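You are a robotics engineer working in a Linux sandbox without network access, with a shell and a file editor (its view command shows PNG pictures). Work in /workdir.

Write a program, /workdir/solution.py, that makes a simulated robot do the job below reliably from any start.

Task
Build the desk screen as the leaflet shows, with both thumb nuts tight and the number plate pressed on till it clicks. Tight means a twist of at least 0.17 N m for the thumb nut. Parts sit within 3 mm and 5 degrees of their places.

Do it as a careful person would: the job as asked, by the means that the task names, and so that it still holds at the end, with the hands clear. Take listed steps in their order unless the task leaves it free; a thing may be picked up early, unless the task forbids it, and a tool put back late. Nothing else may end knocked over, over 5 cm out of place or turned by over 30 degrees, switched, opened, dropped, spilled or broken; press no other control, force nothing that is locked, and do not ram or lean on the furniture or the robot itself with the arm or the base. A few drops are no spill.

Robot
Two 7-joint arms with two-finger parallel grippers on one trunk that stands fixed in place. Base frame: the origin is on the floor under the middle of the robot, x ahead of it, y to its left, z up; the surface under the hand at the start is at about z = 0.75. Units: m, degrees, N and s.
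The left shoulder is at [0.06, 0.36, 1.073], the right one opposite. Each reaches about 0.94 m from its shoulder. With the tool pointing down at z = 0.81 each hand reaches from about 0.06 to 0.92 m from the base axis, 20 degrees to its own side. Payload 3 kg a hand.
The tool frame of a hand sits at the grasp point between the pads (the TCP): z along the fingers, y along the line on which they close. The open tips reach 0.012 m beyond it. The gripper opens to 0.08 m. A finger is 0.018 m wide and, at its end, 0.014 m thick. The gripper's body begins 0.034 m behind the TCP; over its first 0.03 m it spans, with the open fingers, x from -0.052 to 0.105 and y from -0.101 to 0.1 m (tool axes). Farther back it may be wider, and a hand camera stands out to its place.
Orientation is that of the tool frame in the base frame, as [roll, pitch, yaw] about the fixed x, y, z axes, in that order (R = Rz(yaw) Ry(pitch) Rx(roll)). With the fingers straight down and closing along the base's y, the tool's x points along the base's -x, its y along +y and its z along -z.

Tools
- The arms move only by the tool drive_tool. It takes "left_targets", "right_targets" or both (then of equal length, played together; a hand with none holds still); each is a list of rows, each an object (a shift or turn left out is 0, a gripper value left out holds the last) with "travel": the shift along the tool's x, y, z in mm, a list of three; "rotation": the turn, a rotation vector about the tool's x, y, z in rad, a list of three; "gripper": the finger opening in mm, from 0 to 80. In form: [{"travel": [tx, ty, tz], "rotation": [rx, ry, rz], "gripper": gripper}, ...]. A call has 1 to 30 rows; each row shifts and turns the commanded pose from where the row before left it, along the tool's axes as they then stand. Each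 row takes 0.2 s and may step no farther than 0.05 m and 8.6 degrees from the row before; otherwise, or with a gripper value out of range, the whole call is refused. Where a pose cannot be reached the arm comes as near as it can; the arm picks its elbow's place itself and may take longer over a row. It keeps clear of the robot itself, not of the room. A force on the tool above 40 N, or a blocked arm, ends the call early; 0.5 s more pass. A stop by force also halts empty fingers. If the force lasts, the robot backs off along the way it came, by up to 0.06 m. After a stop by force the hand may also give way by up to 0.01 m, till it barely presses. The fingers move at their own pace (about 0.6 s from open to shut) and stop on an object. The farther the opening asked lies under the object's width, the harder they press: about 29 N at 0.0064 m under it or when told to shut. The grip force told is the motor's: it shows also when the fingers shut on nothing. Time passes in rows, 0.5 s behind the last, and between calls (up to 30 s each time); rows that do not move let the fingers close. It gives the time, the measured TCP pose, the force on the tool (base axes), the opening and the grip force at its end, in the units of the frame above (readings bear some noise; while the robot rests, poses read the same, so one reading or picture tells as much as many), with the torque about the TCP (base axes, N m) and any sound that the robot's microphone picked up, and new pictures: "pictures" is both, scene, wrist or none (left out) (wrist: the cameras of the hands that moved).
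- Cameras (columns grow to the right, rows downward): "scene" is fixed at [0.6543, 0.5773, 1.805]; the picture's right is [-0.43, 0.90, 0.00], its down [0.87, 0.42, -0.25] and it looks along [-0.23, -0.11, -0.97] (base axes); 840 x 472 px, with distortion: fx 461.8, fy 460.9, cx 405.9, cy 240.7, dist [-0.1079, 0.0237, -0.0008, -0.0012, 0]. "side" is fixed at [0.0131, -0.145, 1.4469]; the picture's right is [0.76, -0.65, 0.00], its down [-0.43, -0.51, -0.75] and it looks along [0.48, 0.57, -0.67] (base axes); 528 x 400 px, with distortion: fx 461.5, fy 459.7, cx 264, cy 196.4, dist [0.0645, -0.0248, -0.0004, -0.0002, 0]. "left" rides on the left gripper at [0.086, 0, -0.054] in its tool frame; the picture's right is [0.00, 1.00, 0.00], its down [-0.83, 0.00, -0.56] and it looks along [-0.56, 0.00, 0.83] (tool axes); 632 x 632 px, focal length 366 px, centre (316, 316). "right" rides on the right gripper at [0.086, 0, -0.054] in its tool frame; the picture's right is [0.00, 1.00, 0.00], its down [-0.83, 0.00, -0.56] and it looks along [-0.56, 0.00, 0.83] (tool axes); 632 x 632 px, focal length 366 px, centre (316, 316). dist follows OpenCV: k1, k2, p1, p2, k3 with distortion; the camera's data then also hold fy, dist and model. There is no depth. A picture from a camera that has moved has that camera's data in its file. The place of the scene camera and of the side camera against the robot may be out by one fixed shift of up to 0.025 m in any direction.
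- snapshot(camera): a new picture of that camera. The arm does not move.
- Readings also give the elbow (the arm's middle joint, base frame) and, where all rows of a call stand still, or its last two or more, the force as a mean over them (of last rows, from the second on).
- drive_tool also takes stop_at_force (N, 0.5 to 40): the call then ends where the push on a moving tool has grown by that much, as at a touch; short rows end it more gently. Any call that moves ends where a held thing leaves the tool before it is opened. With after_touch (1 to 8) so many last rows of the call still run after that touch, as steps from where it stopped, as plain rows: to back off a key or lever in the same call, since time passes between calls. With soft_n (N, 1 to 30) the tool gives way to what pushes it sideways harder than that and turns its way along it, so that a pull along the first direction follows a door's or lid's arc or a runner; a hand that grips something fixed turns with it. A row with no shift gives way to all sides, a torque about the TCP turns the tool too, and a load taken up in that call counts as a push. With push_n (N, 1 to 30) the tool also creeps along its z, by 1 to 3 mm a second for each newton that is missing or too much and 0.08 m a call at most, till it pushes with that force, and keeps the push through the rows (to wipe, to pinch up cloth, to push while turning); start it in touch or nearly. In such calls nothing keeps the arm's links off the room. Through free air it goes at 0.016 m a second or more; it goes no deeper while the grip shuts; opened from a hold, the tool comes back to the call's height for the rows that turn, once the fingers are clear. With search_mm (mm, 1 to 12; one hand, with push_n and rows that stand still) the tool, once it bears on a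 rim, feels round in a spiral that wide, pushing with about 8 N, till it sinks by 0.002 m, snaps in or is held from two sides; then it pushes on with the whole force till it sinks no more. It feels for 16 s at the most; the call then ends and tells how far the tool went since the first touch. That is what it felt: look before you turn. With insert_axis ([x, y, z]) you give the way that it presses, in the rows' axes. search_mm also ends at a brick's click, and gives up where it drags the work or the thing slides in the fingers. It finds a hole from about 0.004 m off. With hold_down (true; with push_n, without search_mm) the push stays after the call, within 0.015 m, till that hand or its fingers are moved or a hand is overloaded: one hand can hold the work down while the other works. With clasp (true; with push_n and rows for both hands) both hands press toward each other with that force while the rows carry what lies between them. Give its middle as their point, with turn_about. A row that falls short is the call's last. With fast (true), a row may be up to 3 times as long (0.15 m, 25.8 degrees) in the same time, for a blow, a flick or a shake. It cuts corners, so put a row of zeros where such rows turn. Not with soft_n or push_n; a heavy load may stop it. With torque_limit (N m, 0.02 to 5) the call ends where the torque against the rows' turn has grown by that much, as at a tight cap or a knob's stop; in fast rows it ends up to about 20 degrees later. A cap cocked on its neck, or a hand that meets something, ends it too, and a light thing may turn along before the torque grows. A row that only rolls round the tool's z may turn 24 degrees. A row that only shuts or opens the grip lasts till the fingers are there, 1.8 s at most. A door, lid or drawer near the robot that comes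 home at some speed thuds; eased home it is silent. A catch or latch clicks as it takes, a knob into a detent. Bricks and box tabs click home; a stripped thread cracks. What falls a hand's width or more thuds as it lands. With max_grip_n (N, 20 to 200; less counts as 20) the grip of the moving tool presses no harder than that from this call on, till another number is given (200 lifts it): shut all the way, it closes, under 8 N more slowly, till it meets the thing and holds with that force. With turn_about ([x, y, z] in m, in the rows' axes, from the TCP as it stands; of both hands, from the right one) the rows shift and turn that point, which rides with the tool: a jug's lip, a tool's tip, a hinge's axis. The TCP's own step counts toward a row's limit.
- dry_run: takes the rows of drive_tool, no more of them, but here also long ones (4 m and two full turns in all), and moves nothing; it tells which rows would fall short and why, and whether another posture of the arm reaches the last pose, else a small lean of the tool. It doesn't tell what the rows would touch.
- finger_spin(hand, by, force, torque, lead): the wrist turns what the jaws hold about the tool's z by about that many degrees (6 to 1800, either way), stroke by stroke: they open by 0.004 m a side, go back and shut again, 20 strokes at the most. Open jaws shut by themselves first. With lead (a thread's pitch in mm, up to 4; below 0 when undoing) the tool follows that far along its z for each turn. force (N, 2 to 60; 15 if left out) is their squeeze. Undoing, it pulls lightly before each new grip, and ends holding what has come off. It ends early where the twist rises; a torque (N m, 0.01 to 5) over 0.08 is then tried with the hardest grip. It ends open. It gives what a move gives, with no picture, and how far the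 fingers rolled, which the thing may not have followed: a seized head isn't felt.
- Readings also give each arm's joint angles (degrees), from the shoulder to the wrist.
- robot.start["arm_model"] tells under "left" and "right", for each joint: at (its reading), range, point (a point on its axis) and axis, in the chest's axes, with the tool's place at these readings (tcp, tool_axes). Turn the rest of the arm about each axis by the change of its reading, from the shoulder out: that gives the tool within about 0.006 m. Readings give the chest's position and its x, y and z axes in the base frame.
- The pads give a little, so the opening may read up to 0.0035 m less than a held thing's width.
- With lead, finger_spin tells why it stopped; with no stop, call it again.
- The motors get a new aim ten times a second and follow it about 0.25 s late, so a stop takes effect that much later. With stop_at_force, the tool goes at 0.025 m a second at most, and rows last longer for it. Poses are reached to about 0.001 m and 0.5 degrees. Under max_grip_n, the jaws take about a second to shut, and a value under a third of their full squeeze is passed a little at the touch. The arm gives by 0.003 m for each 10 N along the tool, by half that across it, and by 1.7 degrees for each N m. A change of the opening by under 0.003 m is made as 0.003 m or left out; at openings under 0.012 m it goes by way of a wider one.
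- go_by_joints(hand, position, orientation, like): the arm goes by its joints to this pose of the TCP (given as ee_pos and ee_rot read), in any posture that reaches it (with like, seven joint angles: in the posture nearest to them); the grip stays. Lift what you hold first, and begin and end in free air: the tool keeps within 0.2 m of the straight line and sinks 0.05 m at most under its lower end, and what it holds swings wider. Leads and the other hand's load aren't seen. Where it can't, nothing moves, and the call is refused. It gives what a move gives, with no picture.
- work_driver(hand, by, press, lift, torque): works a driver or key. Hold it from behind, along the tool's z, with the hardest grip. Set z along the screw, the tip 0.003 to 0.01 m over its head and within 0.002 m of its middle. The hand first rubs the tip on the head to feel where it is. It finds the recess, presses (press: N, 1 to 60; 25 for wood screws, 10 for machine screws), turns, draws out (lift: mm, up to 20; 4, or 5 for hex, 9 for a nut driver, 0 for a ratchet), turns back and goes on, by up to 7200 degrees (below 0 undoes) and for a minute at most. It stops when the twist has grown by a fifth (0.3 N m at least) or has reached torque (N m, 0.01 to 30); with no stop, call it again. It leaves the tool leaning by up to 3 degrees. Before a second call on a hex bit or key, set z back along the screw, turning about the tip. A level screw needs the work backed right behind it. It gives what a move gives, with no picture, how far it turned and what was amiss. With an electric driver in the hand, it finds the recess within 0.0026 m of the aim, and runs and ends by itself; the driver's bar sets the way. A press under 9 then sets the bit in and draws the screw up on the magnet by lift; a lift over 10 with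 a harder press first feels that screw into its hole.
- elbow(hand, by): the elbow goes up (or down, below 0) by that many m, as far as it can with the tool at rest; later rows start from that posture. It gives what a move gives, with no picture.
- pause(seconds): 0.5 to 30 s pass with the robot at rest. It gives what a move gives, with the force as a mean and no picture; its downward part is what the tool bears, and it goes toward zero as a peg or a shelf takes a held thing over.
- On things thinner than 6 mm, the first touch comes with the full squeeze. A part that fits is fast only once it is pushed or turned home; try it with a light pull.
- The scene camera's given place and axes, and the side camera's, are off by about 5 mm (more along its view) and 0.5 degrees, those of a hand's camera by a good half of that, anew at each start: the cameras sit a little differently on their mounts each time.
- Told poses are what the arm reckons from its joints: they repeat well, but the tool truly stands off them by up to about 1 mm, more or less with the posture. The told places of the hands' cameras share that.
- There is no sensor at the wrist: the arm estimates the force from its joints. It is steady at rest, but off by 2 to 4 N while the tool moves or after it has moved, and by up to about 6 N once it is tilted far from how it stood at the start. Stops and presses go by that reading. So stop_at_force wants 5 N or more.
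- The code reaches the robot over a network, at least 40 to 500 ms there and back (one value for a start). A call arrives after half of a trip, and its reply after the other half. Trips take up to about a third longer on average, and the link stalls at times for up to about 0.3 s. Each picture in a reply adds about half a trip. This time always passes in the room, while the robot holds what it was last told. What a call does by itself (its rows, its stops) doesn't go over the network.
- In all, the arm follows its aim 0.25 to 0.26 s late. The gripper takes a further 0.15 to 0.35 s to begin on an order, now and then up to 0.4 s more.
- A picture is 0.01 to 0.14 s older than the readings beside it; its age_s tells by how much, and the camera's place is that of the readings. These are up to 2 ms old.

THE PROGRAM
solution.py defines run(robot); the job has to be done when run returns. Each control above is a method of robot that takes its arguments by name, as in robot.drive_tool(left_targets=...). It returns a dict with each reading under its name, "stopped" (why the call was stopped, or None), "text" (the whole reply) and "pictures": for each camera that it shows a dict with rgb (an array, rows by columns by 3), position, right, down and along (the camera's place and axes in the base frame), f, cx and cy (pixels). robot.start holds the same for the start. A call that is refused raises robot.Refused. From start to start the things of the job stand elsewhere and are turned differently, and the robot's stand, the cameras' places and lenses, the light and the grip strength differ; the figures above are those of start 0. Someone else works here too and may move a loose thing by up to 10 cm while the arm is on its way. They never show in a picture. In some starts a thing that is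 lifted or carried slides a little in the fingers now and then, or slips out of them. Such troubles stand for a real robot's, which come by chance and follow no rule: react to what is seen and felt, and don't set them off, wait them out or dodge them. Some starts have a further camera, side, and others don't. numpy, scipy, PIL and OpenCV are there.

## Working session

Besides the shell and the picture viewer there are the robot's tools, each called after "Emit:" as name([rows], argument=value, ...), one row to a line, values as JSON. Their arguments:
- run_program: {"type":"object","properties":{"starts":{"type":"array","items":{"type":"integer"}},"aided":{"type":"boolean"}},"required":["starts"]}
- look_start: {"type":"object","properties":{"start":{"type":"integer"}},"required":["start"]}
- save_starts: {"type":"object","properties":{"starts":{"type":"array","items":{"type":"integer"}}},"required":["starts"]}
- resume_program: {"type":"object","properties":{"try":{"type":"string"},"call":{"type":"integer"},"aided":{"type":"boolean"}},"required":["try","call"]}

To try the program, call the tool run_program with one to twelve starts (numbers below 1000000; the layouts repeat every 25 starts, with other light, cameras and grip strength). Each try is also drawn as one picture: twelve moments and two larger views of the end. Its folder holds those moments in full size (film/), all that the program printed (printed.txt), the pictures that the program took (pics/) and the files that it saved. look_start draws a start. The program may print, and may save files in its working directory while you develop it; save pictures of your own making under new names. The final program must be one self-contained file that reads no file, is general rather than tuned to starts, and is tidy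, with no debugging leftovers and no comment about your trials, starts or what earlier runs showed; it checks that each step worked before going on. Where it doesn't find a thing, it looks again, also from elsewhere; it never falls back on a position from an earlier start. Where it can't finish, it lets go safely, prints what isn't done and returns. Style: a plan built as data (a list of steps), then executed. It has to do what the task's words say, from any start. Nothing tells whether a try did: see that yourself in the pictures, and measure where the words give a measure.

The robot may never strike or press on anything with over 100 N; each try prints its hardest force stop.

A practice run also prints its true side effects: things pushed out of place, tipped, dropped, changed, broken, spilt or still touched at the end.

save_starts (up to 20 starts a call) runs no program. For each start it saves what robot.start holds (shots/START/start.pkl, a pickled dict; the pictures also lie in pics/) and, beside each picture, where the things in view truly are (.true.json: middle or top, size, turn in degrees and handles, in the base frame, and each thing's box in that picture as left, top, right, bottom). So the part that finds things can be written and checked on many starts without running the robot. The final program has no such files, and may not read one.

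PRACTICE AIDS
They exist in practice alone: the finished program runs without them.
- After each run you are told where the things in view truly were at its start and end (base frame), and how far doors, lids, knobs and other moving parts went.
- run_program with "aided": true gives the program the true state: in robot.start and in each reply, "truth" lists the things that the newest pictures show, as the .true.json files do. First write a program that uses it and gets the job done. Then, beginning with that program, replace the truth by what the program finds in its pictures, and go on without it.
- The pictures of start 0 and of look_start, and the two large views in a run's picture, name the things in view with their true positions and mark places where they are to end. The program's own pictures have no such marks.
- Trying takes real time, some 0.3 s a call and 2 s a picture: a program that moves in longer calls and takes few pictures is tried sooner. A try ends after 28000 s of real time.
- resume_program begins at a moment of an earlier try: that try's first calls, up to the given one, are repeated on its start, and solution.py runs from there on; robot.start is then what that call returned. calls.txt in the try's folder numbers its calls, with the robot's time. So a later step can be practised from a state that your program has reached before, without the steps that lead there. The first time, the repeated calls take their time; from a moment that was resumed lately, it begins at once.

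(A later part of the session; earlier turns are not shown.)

View /workdir/dev/m.png

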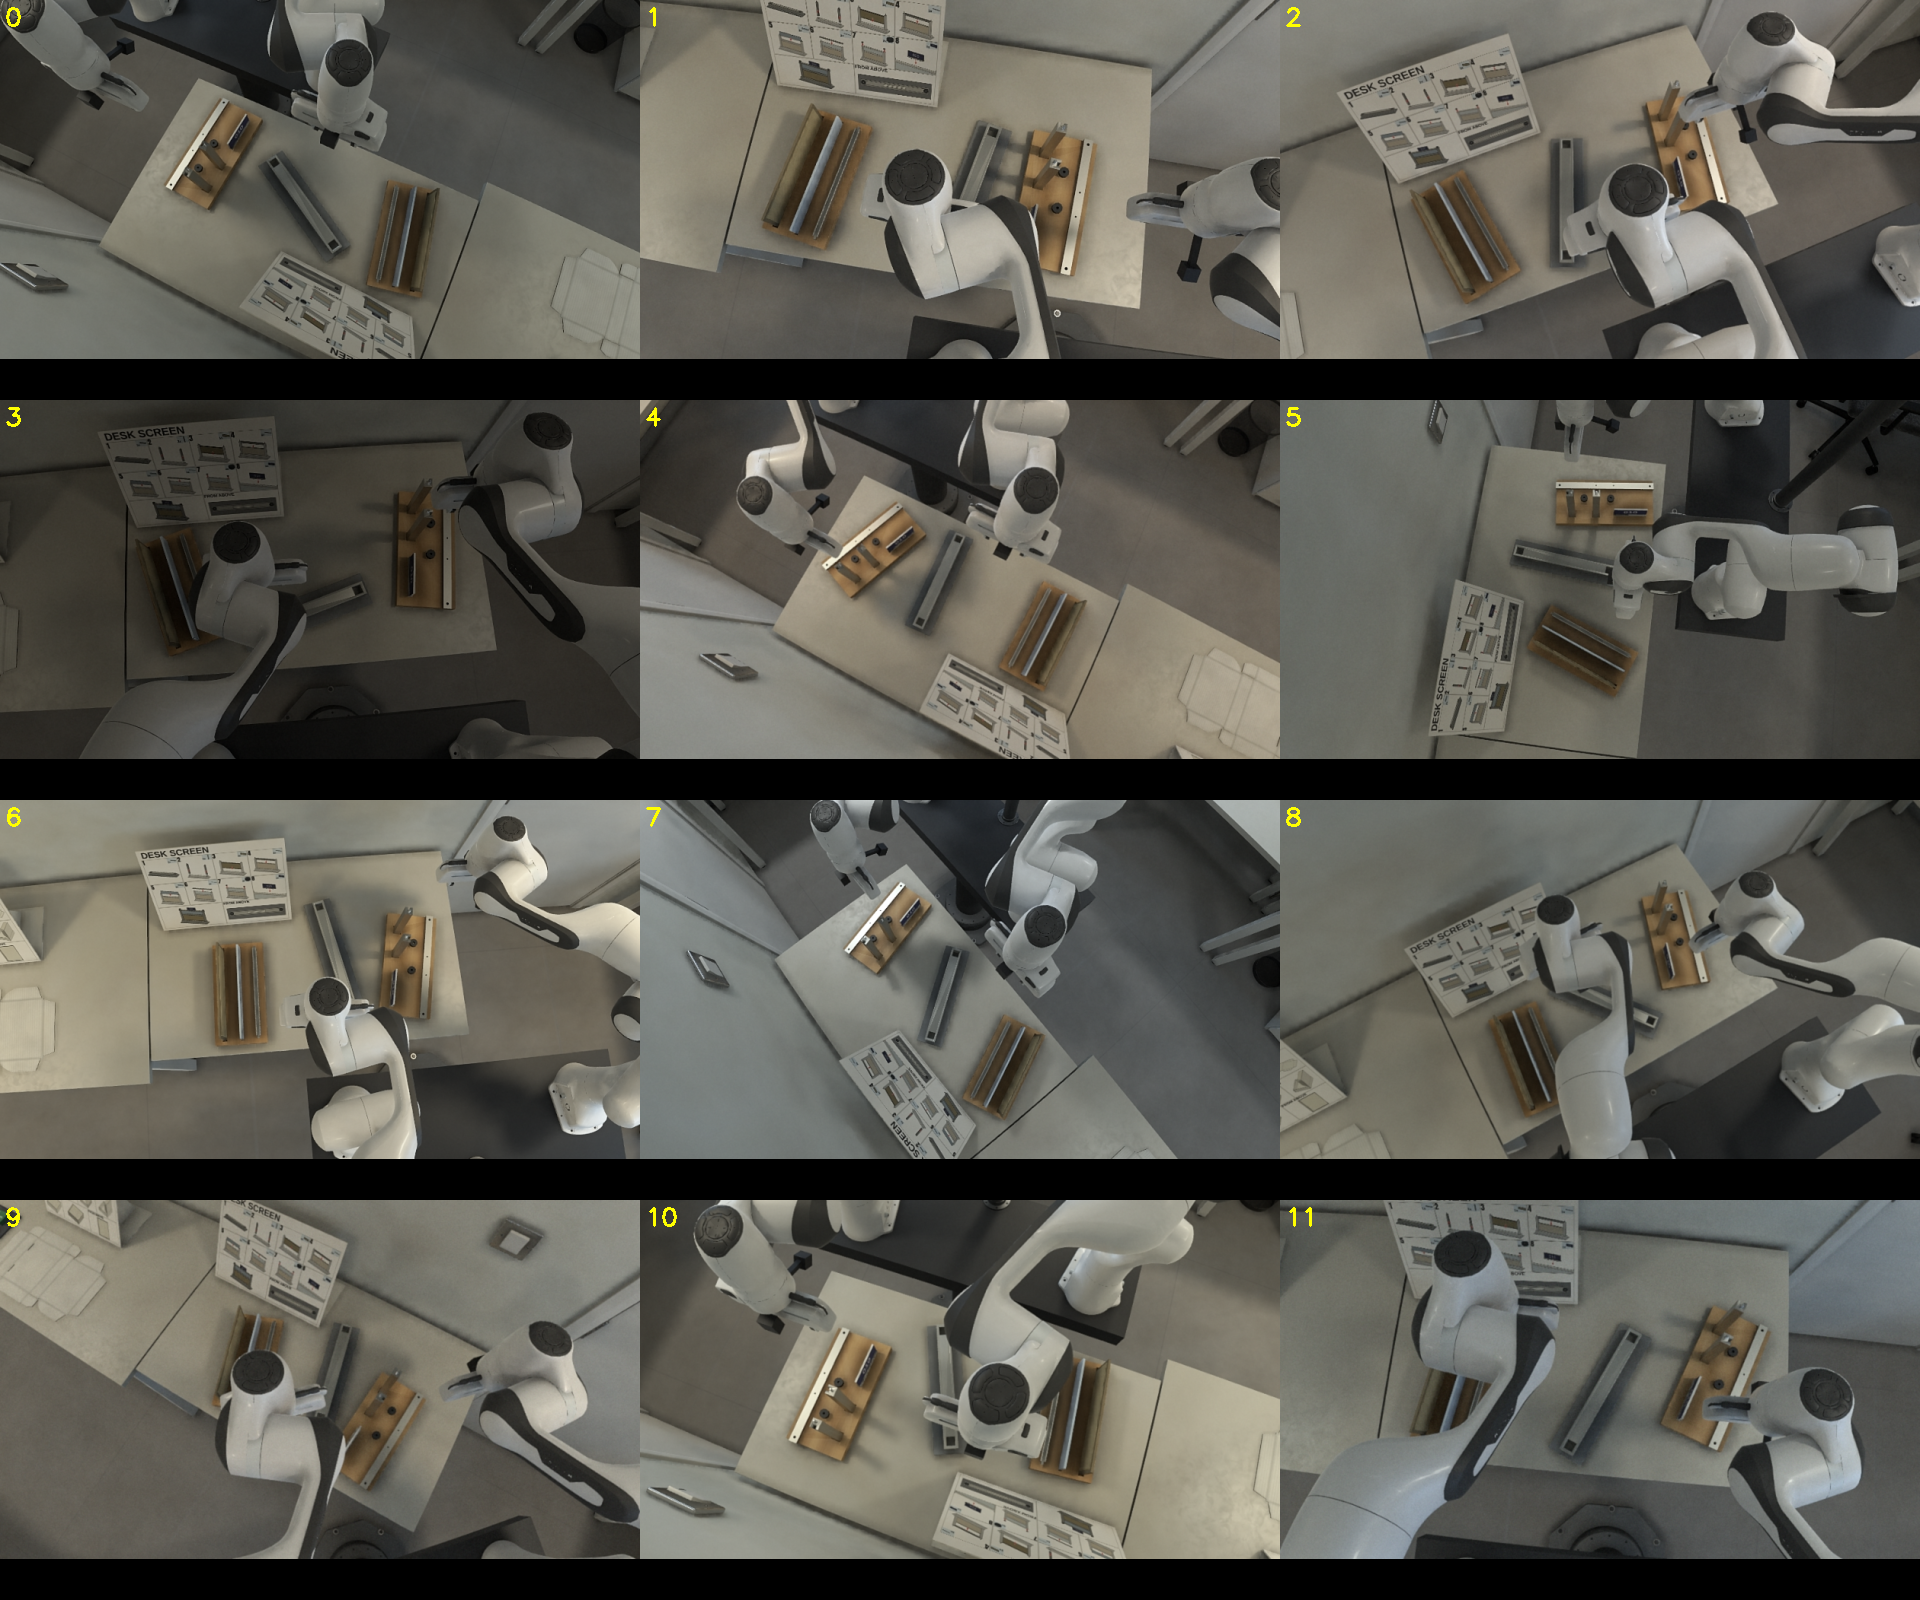

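```bash
cd /workdir; cat > dev/base.py <<'E'
import numpy as np, cv2, pickle
from scipy.spatial.transform import Rotation as Rot

def rpy(r): return Rot.from_euler('xyz', r, degrees=True).as_matrix()
def Rz(a): return Rot.from_euler('z', a, degrees=True).as_matrix()
def Ry(a): return Rot.from_euler('y', a, degrees=True).as_matrix()
def Rx(a): return Rot.from_euler('x', a, degrees=True).as_matrix()
DOWN = np.diag([-1., 1., -1.])
CAM_AT = np.array([0.086, 0, -0.054])
CAM_DIR = np.array([-0.5633, 0, 0.8263])

class Bot:
    def __init__(s, robot):
        s.r = robot; s.last = robot.start; s.n = 0
    def pose(s, h):
        return np.array(s.last[h + '_ee_pos']), rpy(s.last[h + '_ee_rot'])
    def rows(s, p0, R0, p1, R1, step=0.04, turn=7.5, grip=None):
        rv = Rot.from_matrix(R0.T @ R1).as_rotvec()
        n = int(max(1, np.ceil(np.linalg.norm(p1 - p0) / step), np.ceil(np.degrees(np.linalg.norm(rv)) / turn)))
        out = []
        for i in range(n):
            R = R0 @ Rot.from_rotvec(rv * i / n).as_matrix()
            row = {'travel': (R.T @ (p1 - p0) / n * 1000).tolist(), 'rotation': (rv / n).tolist()}
            if grip is not None: row['gripper'] = grip
            out.append(row)
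        return out
    def drive(s, h, rows, **kw):
        for i in range(0, len(rows), 30):
            s.last = s.r.drive_tool(**{h + '_targets': rows[i:i + 30]}, **kw)
            if s.last['stopped']:
                print('STOPPED', s.last['stopped']); break
        return s.last
    def move(s, h, p, R=None, step=0.04, grip=None, **kw):
        p0, R0 = s.pose(h)
        R = R0 if R is None else R
        s.drive(h, s.rows(p0, R0, np.array(p, float), R, step=step, grip=grip), **kw)
        p1, R1 = s.pose(h)
        print(h, 'at', np.round(p1, 4), 'err mm', np.round((p1 - p) * 1000, 1), 'deg', np.round(np.degrees(Rot.from_matrix(R1 @ R.T).as_rotvec()), 2), 'q', s.last[h + '_joint angles'], 'F', s.last[h + '_force'], 'w', s.last[h + '_grip_width'])
        return s.last
    def snap(s, cam, name):
        r = s.r.snapshot(camera=cam)
        pic = r['pictures'][cam]
        pickle.dump({'pic': pic, 'reading': {k: v for k, v in s.last.items() if k != 'pictures'}, 'truth': r.get('truth')}, open(name + '.pkl', 'wb'))
        cv2.imwrite(name + '.png', pic['rgb'][:, :, ::-1])
        return r
    def look(s, h, target, dist, R, name):
        cam = np.array(target) - R @ CAM_DIR * dist
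        s.move(h, cam - R @ CAM_AT, R)
        return s.snap(h, name)
E
cat > dev/e1.py <<'E'
def run(robot):
    b = Bot(robot)
    print(robot.start.get('truth'))
    print([m for m in dir(robot) if not m.startswith('_')])
    r = b.move('left', [0.45, 0.62, 1.1])
    print(r['text'])
    R = Ry(-25) @ DOWN
    r = b.look('left', [0.80, 0.68, 0.88], 0.34, R, 'leaf0')
    print(r['text']); print(r.keys())
    b.look('left', [0.82, 0.78, 0.92], 0.21, R, 'leaf1')
    b.look('left', [0.82, 0.60, 0.92], 0.21, R, 'leaf2')
    b.look('left', [0.76, 0.60, 0.83], 0.21, R, 'leaf3')
    b.look('left', [0.76, 0.78, 0.83], 0.21, R, 'leaf4')
    b.move('left', [0.5, 0.7, 1.05], DOWN)
    R = Ry(20) @ DOWN
    b.look('left', [0.463, 0.79, 0.8], 0.28, R, 'stand0')
    b.look('left', [0.36, 0.77, 0.8], 0.2, DOWN, 'stand1')
    b.look('left', [0.58, 0.81, 0.8], 0.2, R, 'stand2')
    b.move('left', [0.5, 0.7, 1.05], DOWN)
    b.look('left', [0.499, 0.481, 0.788], 0.28, R, 'foot0')
    b.look('left', [0.575, 0.611, 0.788], 0.16, R, 'foot1')
    b.look('left', [0.424, 0.351, 0.788], 0.16, R, 'foot2')
    b.move('left', [0.42, 0.35, 1.1], DOWN)
    b.move('right', [0.4, -0.2, 1.12], DOWN)
    b.look('left', [0.501, 0.201, 0.95], 0.17, R, 'post0')
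    b.look('left', [0.581, 0.198, 0.95], 0.17, R, 'post1')
    b.look('left', [0.469, 0.158, 0.78], 0.36, R, 'fit0')
    b.move('left', [0.33, 0.17, 1.1], DOWN)
    b.look('left', [0.386, 0.18, 0.8], 0.2, DOWN, 'fit1')
    b.snap('scene', 'scene1')
E
cat dev/base.py dev/e1.py > solution.py
```

```text
(no output)
```

Emit:
run_program(starts=[0], aided=true)

```text
start 0: the program ran to its end; ended at 39 s after 37 calls; force stops 0; side effects: none; picture: runs/003_start0/film.png
truly, at the start (base frame, m): screen foot middle [0.499, 0.481, 0.769], turned 60.0 degrees; grooved post middle [0.501, 0.201, 0.862], turned -93.0 degrees; grooved post middle [0.581, 0.198, 0.862], turned -3.0 degrees; pin board middle [0.453, 0.842, 0.804], turned 11.0 degrees; joining rail middle [0.473, 0.739, 0.782], turned 11.0 degrees; frosted pane middle [0.464, 0.788, 0.787], turned 11.0 degrees; top rail middle [0.466, 0.103, 0.777], turned -3.0 degrees; thumb nut middle [0.448, 0.151, 0.779], turned -93.0 degrees; thumb nut middle [0.538, 0.146, 0.78], turned -93.0 degrees; number plate middle [0.386, 0.207, 0.792], turned -3.0 degrees; fittings board middle [0.469, 0.158, 0.761], turned -93.0 degrees; light switch rocker middle [0.885, 0.15, 1.193], turned to 7.0 degrees (shut -7.0, open 7.0); panel stand middle [0.463, 0.793, 0.761], turned -79.0 degrees
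truly, at the end (base frame, m): screen foot middle [0.499, 0.481, 0.769], turned 60.0 degrees; grooved post middle [0.501, 0.201, 0.862], turned -93.0 degrees; grooved post middle [0.581, 0.198, 0.862], turned -3.0 degrees; pin board middle [0.453, 0.842, 0.804], turned 11.0 degrees; joining rail middle [0.473, 0.739, 0.782], turned 11.0 degrees; frosted pane middle [0.464, 0.788, 0.787], turned 11.0 degrees; top rail middle [0.466, 0.103, 0.777], turned -3.0 degrees; thumb nut middle [0.448, 0.151, 0.779], turned -93.0 degrees; thumb nut middle [0.538, 0.146, 0.78], turned -93.0 degrees; number plate middle [0.386, 0.207, 0.792], turned -3.0 degrees; fittings board middle [0.469, 0.158, 0.761], turned -93.0 degrees
truly, parts that move: light switch rocker turns from -7 (shut) to 7 (open) degrees: 7 at the start, 7 to 7 on the way, 7 at the end
 q [-20.5, 23.2, 0.2, 117.4, 28.2, 17.6, -45.5] F [-0.5, -0.9, 0.5] w 0.0801
left at [0.6813 0.7805 0.9243] err mm [ 1.1  0.5 -0.4] deg [-0.09  0.2  -0.04] q [-34.8, 36.6, -0.7, 93.6, 27.9, 32.2, -56.7] F [-0.6, -0.3, -0.6] w 0.0801
left at [0.4999 0.7006 1.0488] err mm [-0.1  0.6 -1.2] deg [ 0.1 -0.3 -0.2] q [-26.1, 2.5, -11.8, 118.9, 0.7, 58.3, -38.4] F [0.2, 0.4, -0.8] w 0.0801
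left at [0.4555 0.7895 0.9926] err mm [-0.8 -0.5  1.4] deg [-0.09  0.5  -0.17] q [-29.0, 19.9, -15.8, 102.9, -9.3, 73.0, -40.8] F [1.3, -0.6, 0.4] w 0.0801
left at [0.3336 0.7691 0.9101] err mm [ 0.3 -0.9 -1.2] deg [ 0.2 -0.4  0.2] q [-37.6, 5.6, -18.5, 138.9, 3.4, 35.4, -58.5] F [0.5, 0.6, 0.4] w 0.0801
left at [0.5941 0.8102 0.9128] err mm [ 1.1  0.2 -0.9] deg [-0.19  0.3   0.07] q [-28.1, 48.4, -13.4, 68.1, -2.4, 80.5, -37.8] F [0.3, -0.3, -0.7] w 0.0801
left at [0.4989 0.6996 1.0485] err mm [-1.1 -0.4 -1.5] deg [ 0.2 -0.2  0. ] q [-24.9, 2.3, -13.0, 119.3, 0.6, 58.2, -38.2] F [-0.1, 1.0, -1.4] w 0.0801
left at [0.4916 0.4806 0.9811] err mm [-0.7 -0.4  1.9] deg [0.19 0.1  0.03] q [-12.3, 0.8, -1.4, 129.1, -5.1, 69.8, -11.0] F [0.6, 0.6, 0.5] w 0.0801
left at [0.5987 0.6113 0.8627] err mm [ 0.8  0.3 -0.2] deg [-0.56  0.   -0.29] q [-18.6, 33.4, -5.0, 100.5, -5.1, 64.9, -20.7] F [-0.3, -0.2, 0.9] w 0.0801
left at [0.4474 0.3495 0.861 ] err mm [ 0.5 -1.5 -1.9] deg [ 0.47 -0.2   0.23] q [-3.4, 5.8, 4.8, 144.7, -0.4, 49.3, 2.2] F [0.5, 1.0, 0.6] w 0.0801
left at [0.4202 0.3518 1.1002] err mm [0.2 1.8 0.2] deg [-0.2  0.2  0.2] q [-4.2, -35.1, 4.7, 147.6, 3.2, 67.6, -1.3] F [0.2, 0.3, -0.4] w 0.0801
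right at [ 0.4002 -0.1989  1.1203] err mm [0.2 1.1 0.3] deg [-0. -0.  0.] q [28.1, -32.5, -2.4, 142.9, -1.3, 69.6, 26.5] F [-0.5, -1.0, 1.5] w 0.0801
left at [0.5211 0.2009 1.0353] err mm [-0.3 -0.1  0.7] deg [ 0.19 -0.1  -0.07] q [1.8, 3.2, 15.4, 117.6, 4.9, 78.4, 15.4] F [0.2, 0.4, 0.2] w 0.0801
left at [0.6012 0.1985 1.0349] err mm [-0.2  0.5  0.3] deg [-0.28 -0.2  -0.1 ] q [2.0, 16.7, 14.3, 99.8, 1.7, 82.9, 15.8] F [0.6, -0.1, -0.4] w 0.0801
left at [0.4433 0.1575 1.0488] err mm [ 0.8 -0.5  0.1] deg [ 0.19 -0.1  -0.07] q [5.6, -7.7, 18.2, 127.9, 10.2, 78.1, 19.5] F [0.3, 1.1, 0.8] w 0.0801
left at [0.3302 0.1697 1.1003] err mm [ 0.2 -0.3  0.3] deg [-0.1  0.2  0.1] q [11.8, -43.7, 19.8, 151.2, 14.5, 71.5, 21.8] F [-0.5, 1.0, 0.1] w 0.0801
left at [0.3586 0.18   0.9117] err mm [-0.7  0.   0.4] deg [-0.2  0.2  0.1] q [8.4, -18.5, 25.8, 164.4, 15.0, 33.3, 20.5] F [0.5, 0.4, 1.2] w 0.0801
```

```bash
cd /workdir; ls runs/003_start0 runs/003_start0/* | head -100; head -c 5000 runs/003_start0/printed.txt | tail -c 3000; cat runs/003_start0/calls.txt | head -20 | cut -c1-300
```

```text
runs/003_start0/calls.txt
runs/003_start0/film.png
runs/003_start0/fit0.pkl
runs/003_start0/fit0.png
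runs/003_start0/fit1.pkl
runs/003_start0/fit1.png
runs/003_start0/foot0.pkl
runs/003_start0/foot0.png
runs/003_start0/foot1.pkl
runs/003_start0/foot1.png
runs/003_start0/foot2.pkl
runs/003_start0/foot2.png
runs/003_start0/leaf0.pkl
runs/003_start0/leaf0.png
runs/003_start0/leaf1.pkl
runs/003_start0/leaf1.png
runs/003_start0/leaf2.pkl
runs/003_start0/leaf2.png
runs/003_start0/leaf3.pkl
runs/003_start0/leaf3.png
runs/003_start0/leaf4.pkl
runs/003_start0/leaf4.png
runs/003_start0/post0.pkl
runs/003_start0/post0.png
runs/003_start0/post1.pkl
runs/003_start0/post1.png
runs/003_start0/printed.txt
runs/003_start0/scene1.pkl
runs/003_start0/scene1.png
runs/003_start0/solution.py
runs/003_start0/stand0.pkl
runs/003_start0/stand0.png
runs/003_start0/stand1.pkl
runs/003_start0/stand1.png
runs/003_start0/stand2.pkl
runs/003_start0/stand2.png

runs/003_start0:
calls.txt
film
film.png
fit0.pkl
fit0.png
fit1.pkl
fit1.png
foot0.pkl
foot0.png
foot1.pkl
foot1.png
foot2.pkl
foot2.png
leaf0.pkl
leaf0.png
leaf1.pkl
leaf1.png
leaf2.pkl
leaf2.png
leaf3.pkl
leaf3.png
leaf4.pkl
leaf4.png
pics
post0.pkl
post0.png
post1.pkl
post1.png
printed.txt
scene1.pkl
scene1.png
solution.py
stand0.pkl
stand0.png
stand1.pkl
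stand1.png
stand2.pkl
stand2.png

runs/003_start0/film:
00_0s.png
01_5s.png
02_5s.png
03_10s.png
04_17s.png
05_22s.png
06_22s.png
07_29s.png
08_35s.png
09_39s.png
10_39s.png
11_39s.png

runs/003_start0/pics:
000_left.json
000_left.png
000_right.json
000_right.png
000_scene.json
000_scene.png
000_side.json
000_side.png
-0.1  0.1  0. ] q [-29.2, -14.8, -4.3, 130.5, -1.2, 64.3, -32.8] F [0.6, -0.3, 0.3] w 0.0801
clock: 1.5
left_ee_pos: [0.45, 0.6204, 1.0996]
left_ee_rot: [-179.9, -0.1, -180.0]
left_force: [0.6, -0.3, 0.3]
left_ft_torque: [0.03, -0.15, -0.12]
left_grip_width: 0.0801
left_finger_force: 0.0
left_joint angles: [-29.2, -14.8, -4.3, 130.5, -1.2, 64.3, -32.8]
left_elbow: [0.056, 0.3651, 1.3999]
right_ee_pos: [0.5173, 0.0444, 1.121]
right_ee_rot: [179.9, 0.0, -180.0]
right_force: [0.0, 0.2, 0.6]
right_ft_torque: [-0.05, -0.03, -0.03]
right_grip_width: 0.0801
right_finger_force: 0.1
right_joint angles: [36.4, 9.2, 5.4, 99.3, -0.8, 71.5, 42.1]
right_elbow: [0.1611, -0.2748, 1.3722]
left joints allow a turn about the tool's z of: [180.0, -160.0]
chest position: [-0.0002, -0.0, 1.0729]
chest axes: [[1.0, -0.0001, -0.0001], [0.0001, 1.0, -0.0001], [0.0001, 0.0001, 1.0]]
left at [0.6086 0.68   1.0417] err mm [0.1 0.  0.6] deg [-0.09  0.   -0.14] q [-26.7, 8.2, -5.1, 119.3, 25.4, 33.5, -50.7] F [-1.0, -0.3, 0.6] w 0.0801
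taken
dict_keys(['stopped', 'text', 'taken', 'truth', 'pictures'])
left at [0.7398 0.7798 1.0148] err mm [-0.4 -0.2  0.1] deg [-0.18  0.   -0.08] q [-29.8, 39.0, -5.4, 76.4, 23.9, 45.9, -47.4] F [-1.2, 0.6, 0.6] w 0.0801
left at [0.7412 0.6002 1.0141] err mm [ 1.   0.2 -0.6] deg [ 0.36 -0.2   0.27] q [-15.2, 23.5, -5.3, 102.7, 19.4, 31.2, -34.0] F [-0.4, -0.1, 0.6] w 0.0801
left at [0.6795 0.5993 0.9254] err mm [-0.7 -0.7  0.7] deg [ 0.09 -0.1   0.14] q [-20.5, 23.2, 0.2, 117.4, 28.2, 17.6, -45.5] F [-0.5, -0.9, 0.5] w 0.0801
left at [0.6813 0.7805 0.9243] err mm [ 1.1  0.5 -0.4] deg [-0.09  0.2  -0.04] q [-34.8, 36.6, -0.7, 93.6, 27.9, 32.2, -56.7] F [-0.6, -0.3, -0.6] w 0.0801
left at [0.4999 0.7006 1.0488] err mm [-0.1  0.6 -1.2] deg [ 0.1 -0.3 -0.2] q [-26.1, 2.5, -11.8, 118.9, 0.7, 58.3, -38.4] F [0.2, 0.4, -0.8] w 0.0801
left at [0.4555 0.7895 0.9926] err mm [-0.8 -0.5  1.4] deg [-0.09  0.5  -0.17] q [-29.0, 19.9, -15.8, 102.9, -9.3, 73.0, -40.8] F [1.3, -0.6, 0.4] w 0.0801
left at [0.3336 0.7691 0.9101] err mm [ 0.3 -0.9 -1.2] deg [ 0.2 -0.4  0.2] q [-37.6, 5.6, -18.5, 138.9, 3.4, 35.4, -58.5] F [0.5, 0.6, 0.4] w 0.0801
left at [0.5941 0.8102 0.9128] err mm [ 1.1  0.2 -0.9] deg [-0.19  0.3   0.07] q [-28.1, 48.4, -13.4, 68.1, -2.4, 80.5, -37.8] F [0.3, -0.3, -0.7] w 0.0801
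left at [0.4989 0.6996 1.0485] err mm [-1.1 -0.4 -1.5] deg [ 0.2 -0.2  0. ] q [-24.9, 2.3, -13.0, 119.3, 0.6, 58.2, -38.2] F [-0.1, 1.0, -1.4] w 0.0801
left at [0.4916 0.4806 0.9811] err mm [-0.7 -0.4  1.9] deg [0.19 0.1  0.03] q [-12.3, 0.8, -1.4, 129.1, -5.1, 69.8, -11.0] F [0.6, 0.6, 0.5] w 0.0801
left at [0.5987 0.6113 0.8627] err mm [ 0.8  0.3 -0.2] deg [-0.56  0.   -0.29] q [-18.6, 33.4, -5.0, 100.5, -5.1, 64.9, -20.7] F [-0.3, -0.2, 0.9] w 0.0801
left at [0.4474 0.3495 0.861 ] err mm [ 0.5 -1.5 -1.9] deg [ 0.47 -0.2   0.23] q [-3.4, 5.8, 4.8, 144.7, -0.4, 49.3, 2.2] F [0.5, 1.0, 0.6] w 0.0801
left at [0.4202 0.3518 1.1002] err mm [0.2 1.8 0.2] deg [-0.2  0.2  0.1 1.5 s drive_tool
2 3.2 s drive_tool
3 3.3 s snapshot
4 5.0 s drive_tool
5 5.1 s snapshot
6 6.7 s drive_tool
7 6.7 s snapshot
8 8.0 s drive_tool
9 8.0 s snapshot
10 10.0 s drive_tool
11 10.0 s snapshot
12 11.9 s drive_tool
13 13.0 s drive_tool
14 13.1 s snapshot
15 14.5 s drive_tool
16 14.5 s snapshot
17 16.8 s drive_tool
18 16.9 s snapshot
19 18.5 s drive_tool
20 20.2 s drive_tool
```

```bash
cd /workdir; cat > dev/mos.py <<'E'
import sys,cv2,numpy as np
# usage: mos.py out cols files...   (wrist pictures are turned by 180 degrees with -r)
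a=sys.argv[1:]; rot='-r' in a; a=[x for x in a if x!='-r']
sc=1.0
for x in list(a):
    if x.startswith('-s'): sc=float(x[2:]); a.remove(x)
out,cols,fs=a[0],int(a[1]),a[2:]
ims=[cv2.imread(f) for f in fs]
if rot: ims=[i[::-1,::-1].copy() for i in ims]
if sc!=1: ims=[cv2.resize(i,None,fx=sc,fy=sc,interpolation=cv2.INTER_AREA if sc<1 else cv2.INTER_CUBIC) for i in ims]
H=max(i.shape[0] for i in ims);W=max(i.shape[1] for i in ims)
rows=-(-len(ims)//cols)
M=np.zeros((rows*H,cols*W,3),np.uint8)
for k,(i,f) in enumerate(zip(ims,fs)):
    cv2.putText(i,f.split('/')[-1][:-4],(4,16),0,0.5,(0,255,255),1)
    M[k//cols*H:k//cols*H+i.shape[0],k%cols*W:k%cols*W+i.shape[1]]=i
cv2.imwrite(out,M)
E
cd runs/003_start0; python3 ../../dev/mos.py ../../dev/m.png 2 -r -s1.4 leaf1.png leaf2.png leaf4.png leaf3.png; python3 ../../dev/mos.py ../../dev/m2.png 3 -r stand0.png stand1.png stand2.png foot0.png foot1.png foot2.png;  python3 ../../dev/mos.py ../../dev/m3.png 2 -r post0.png post1.png fit0.png fit1.png
```

```text
(no output)
```

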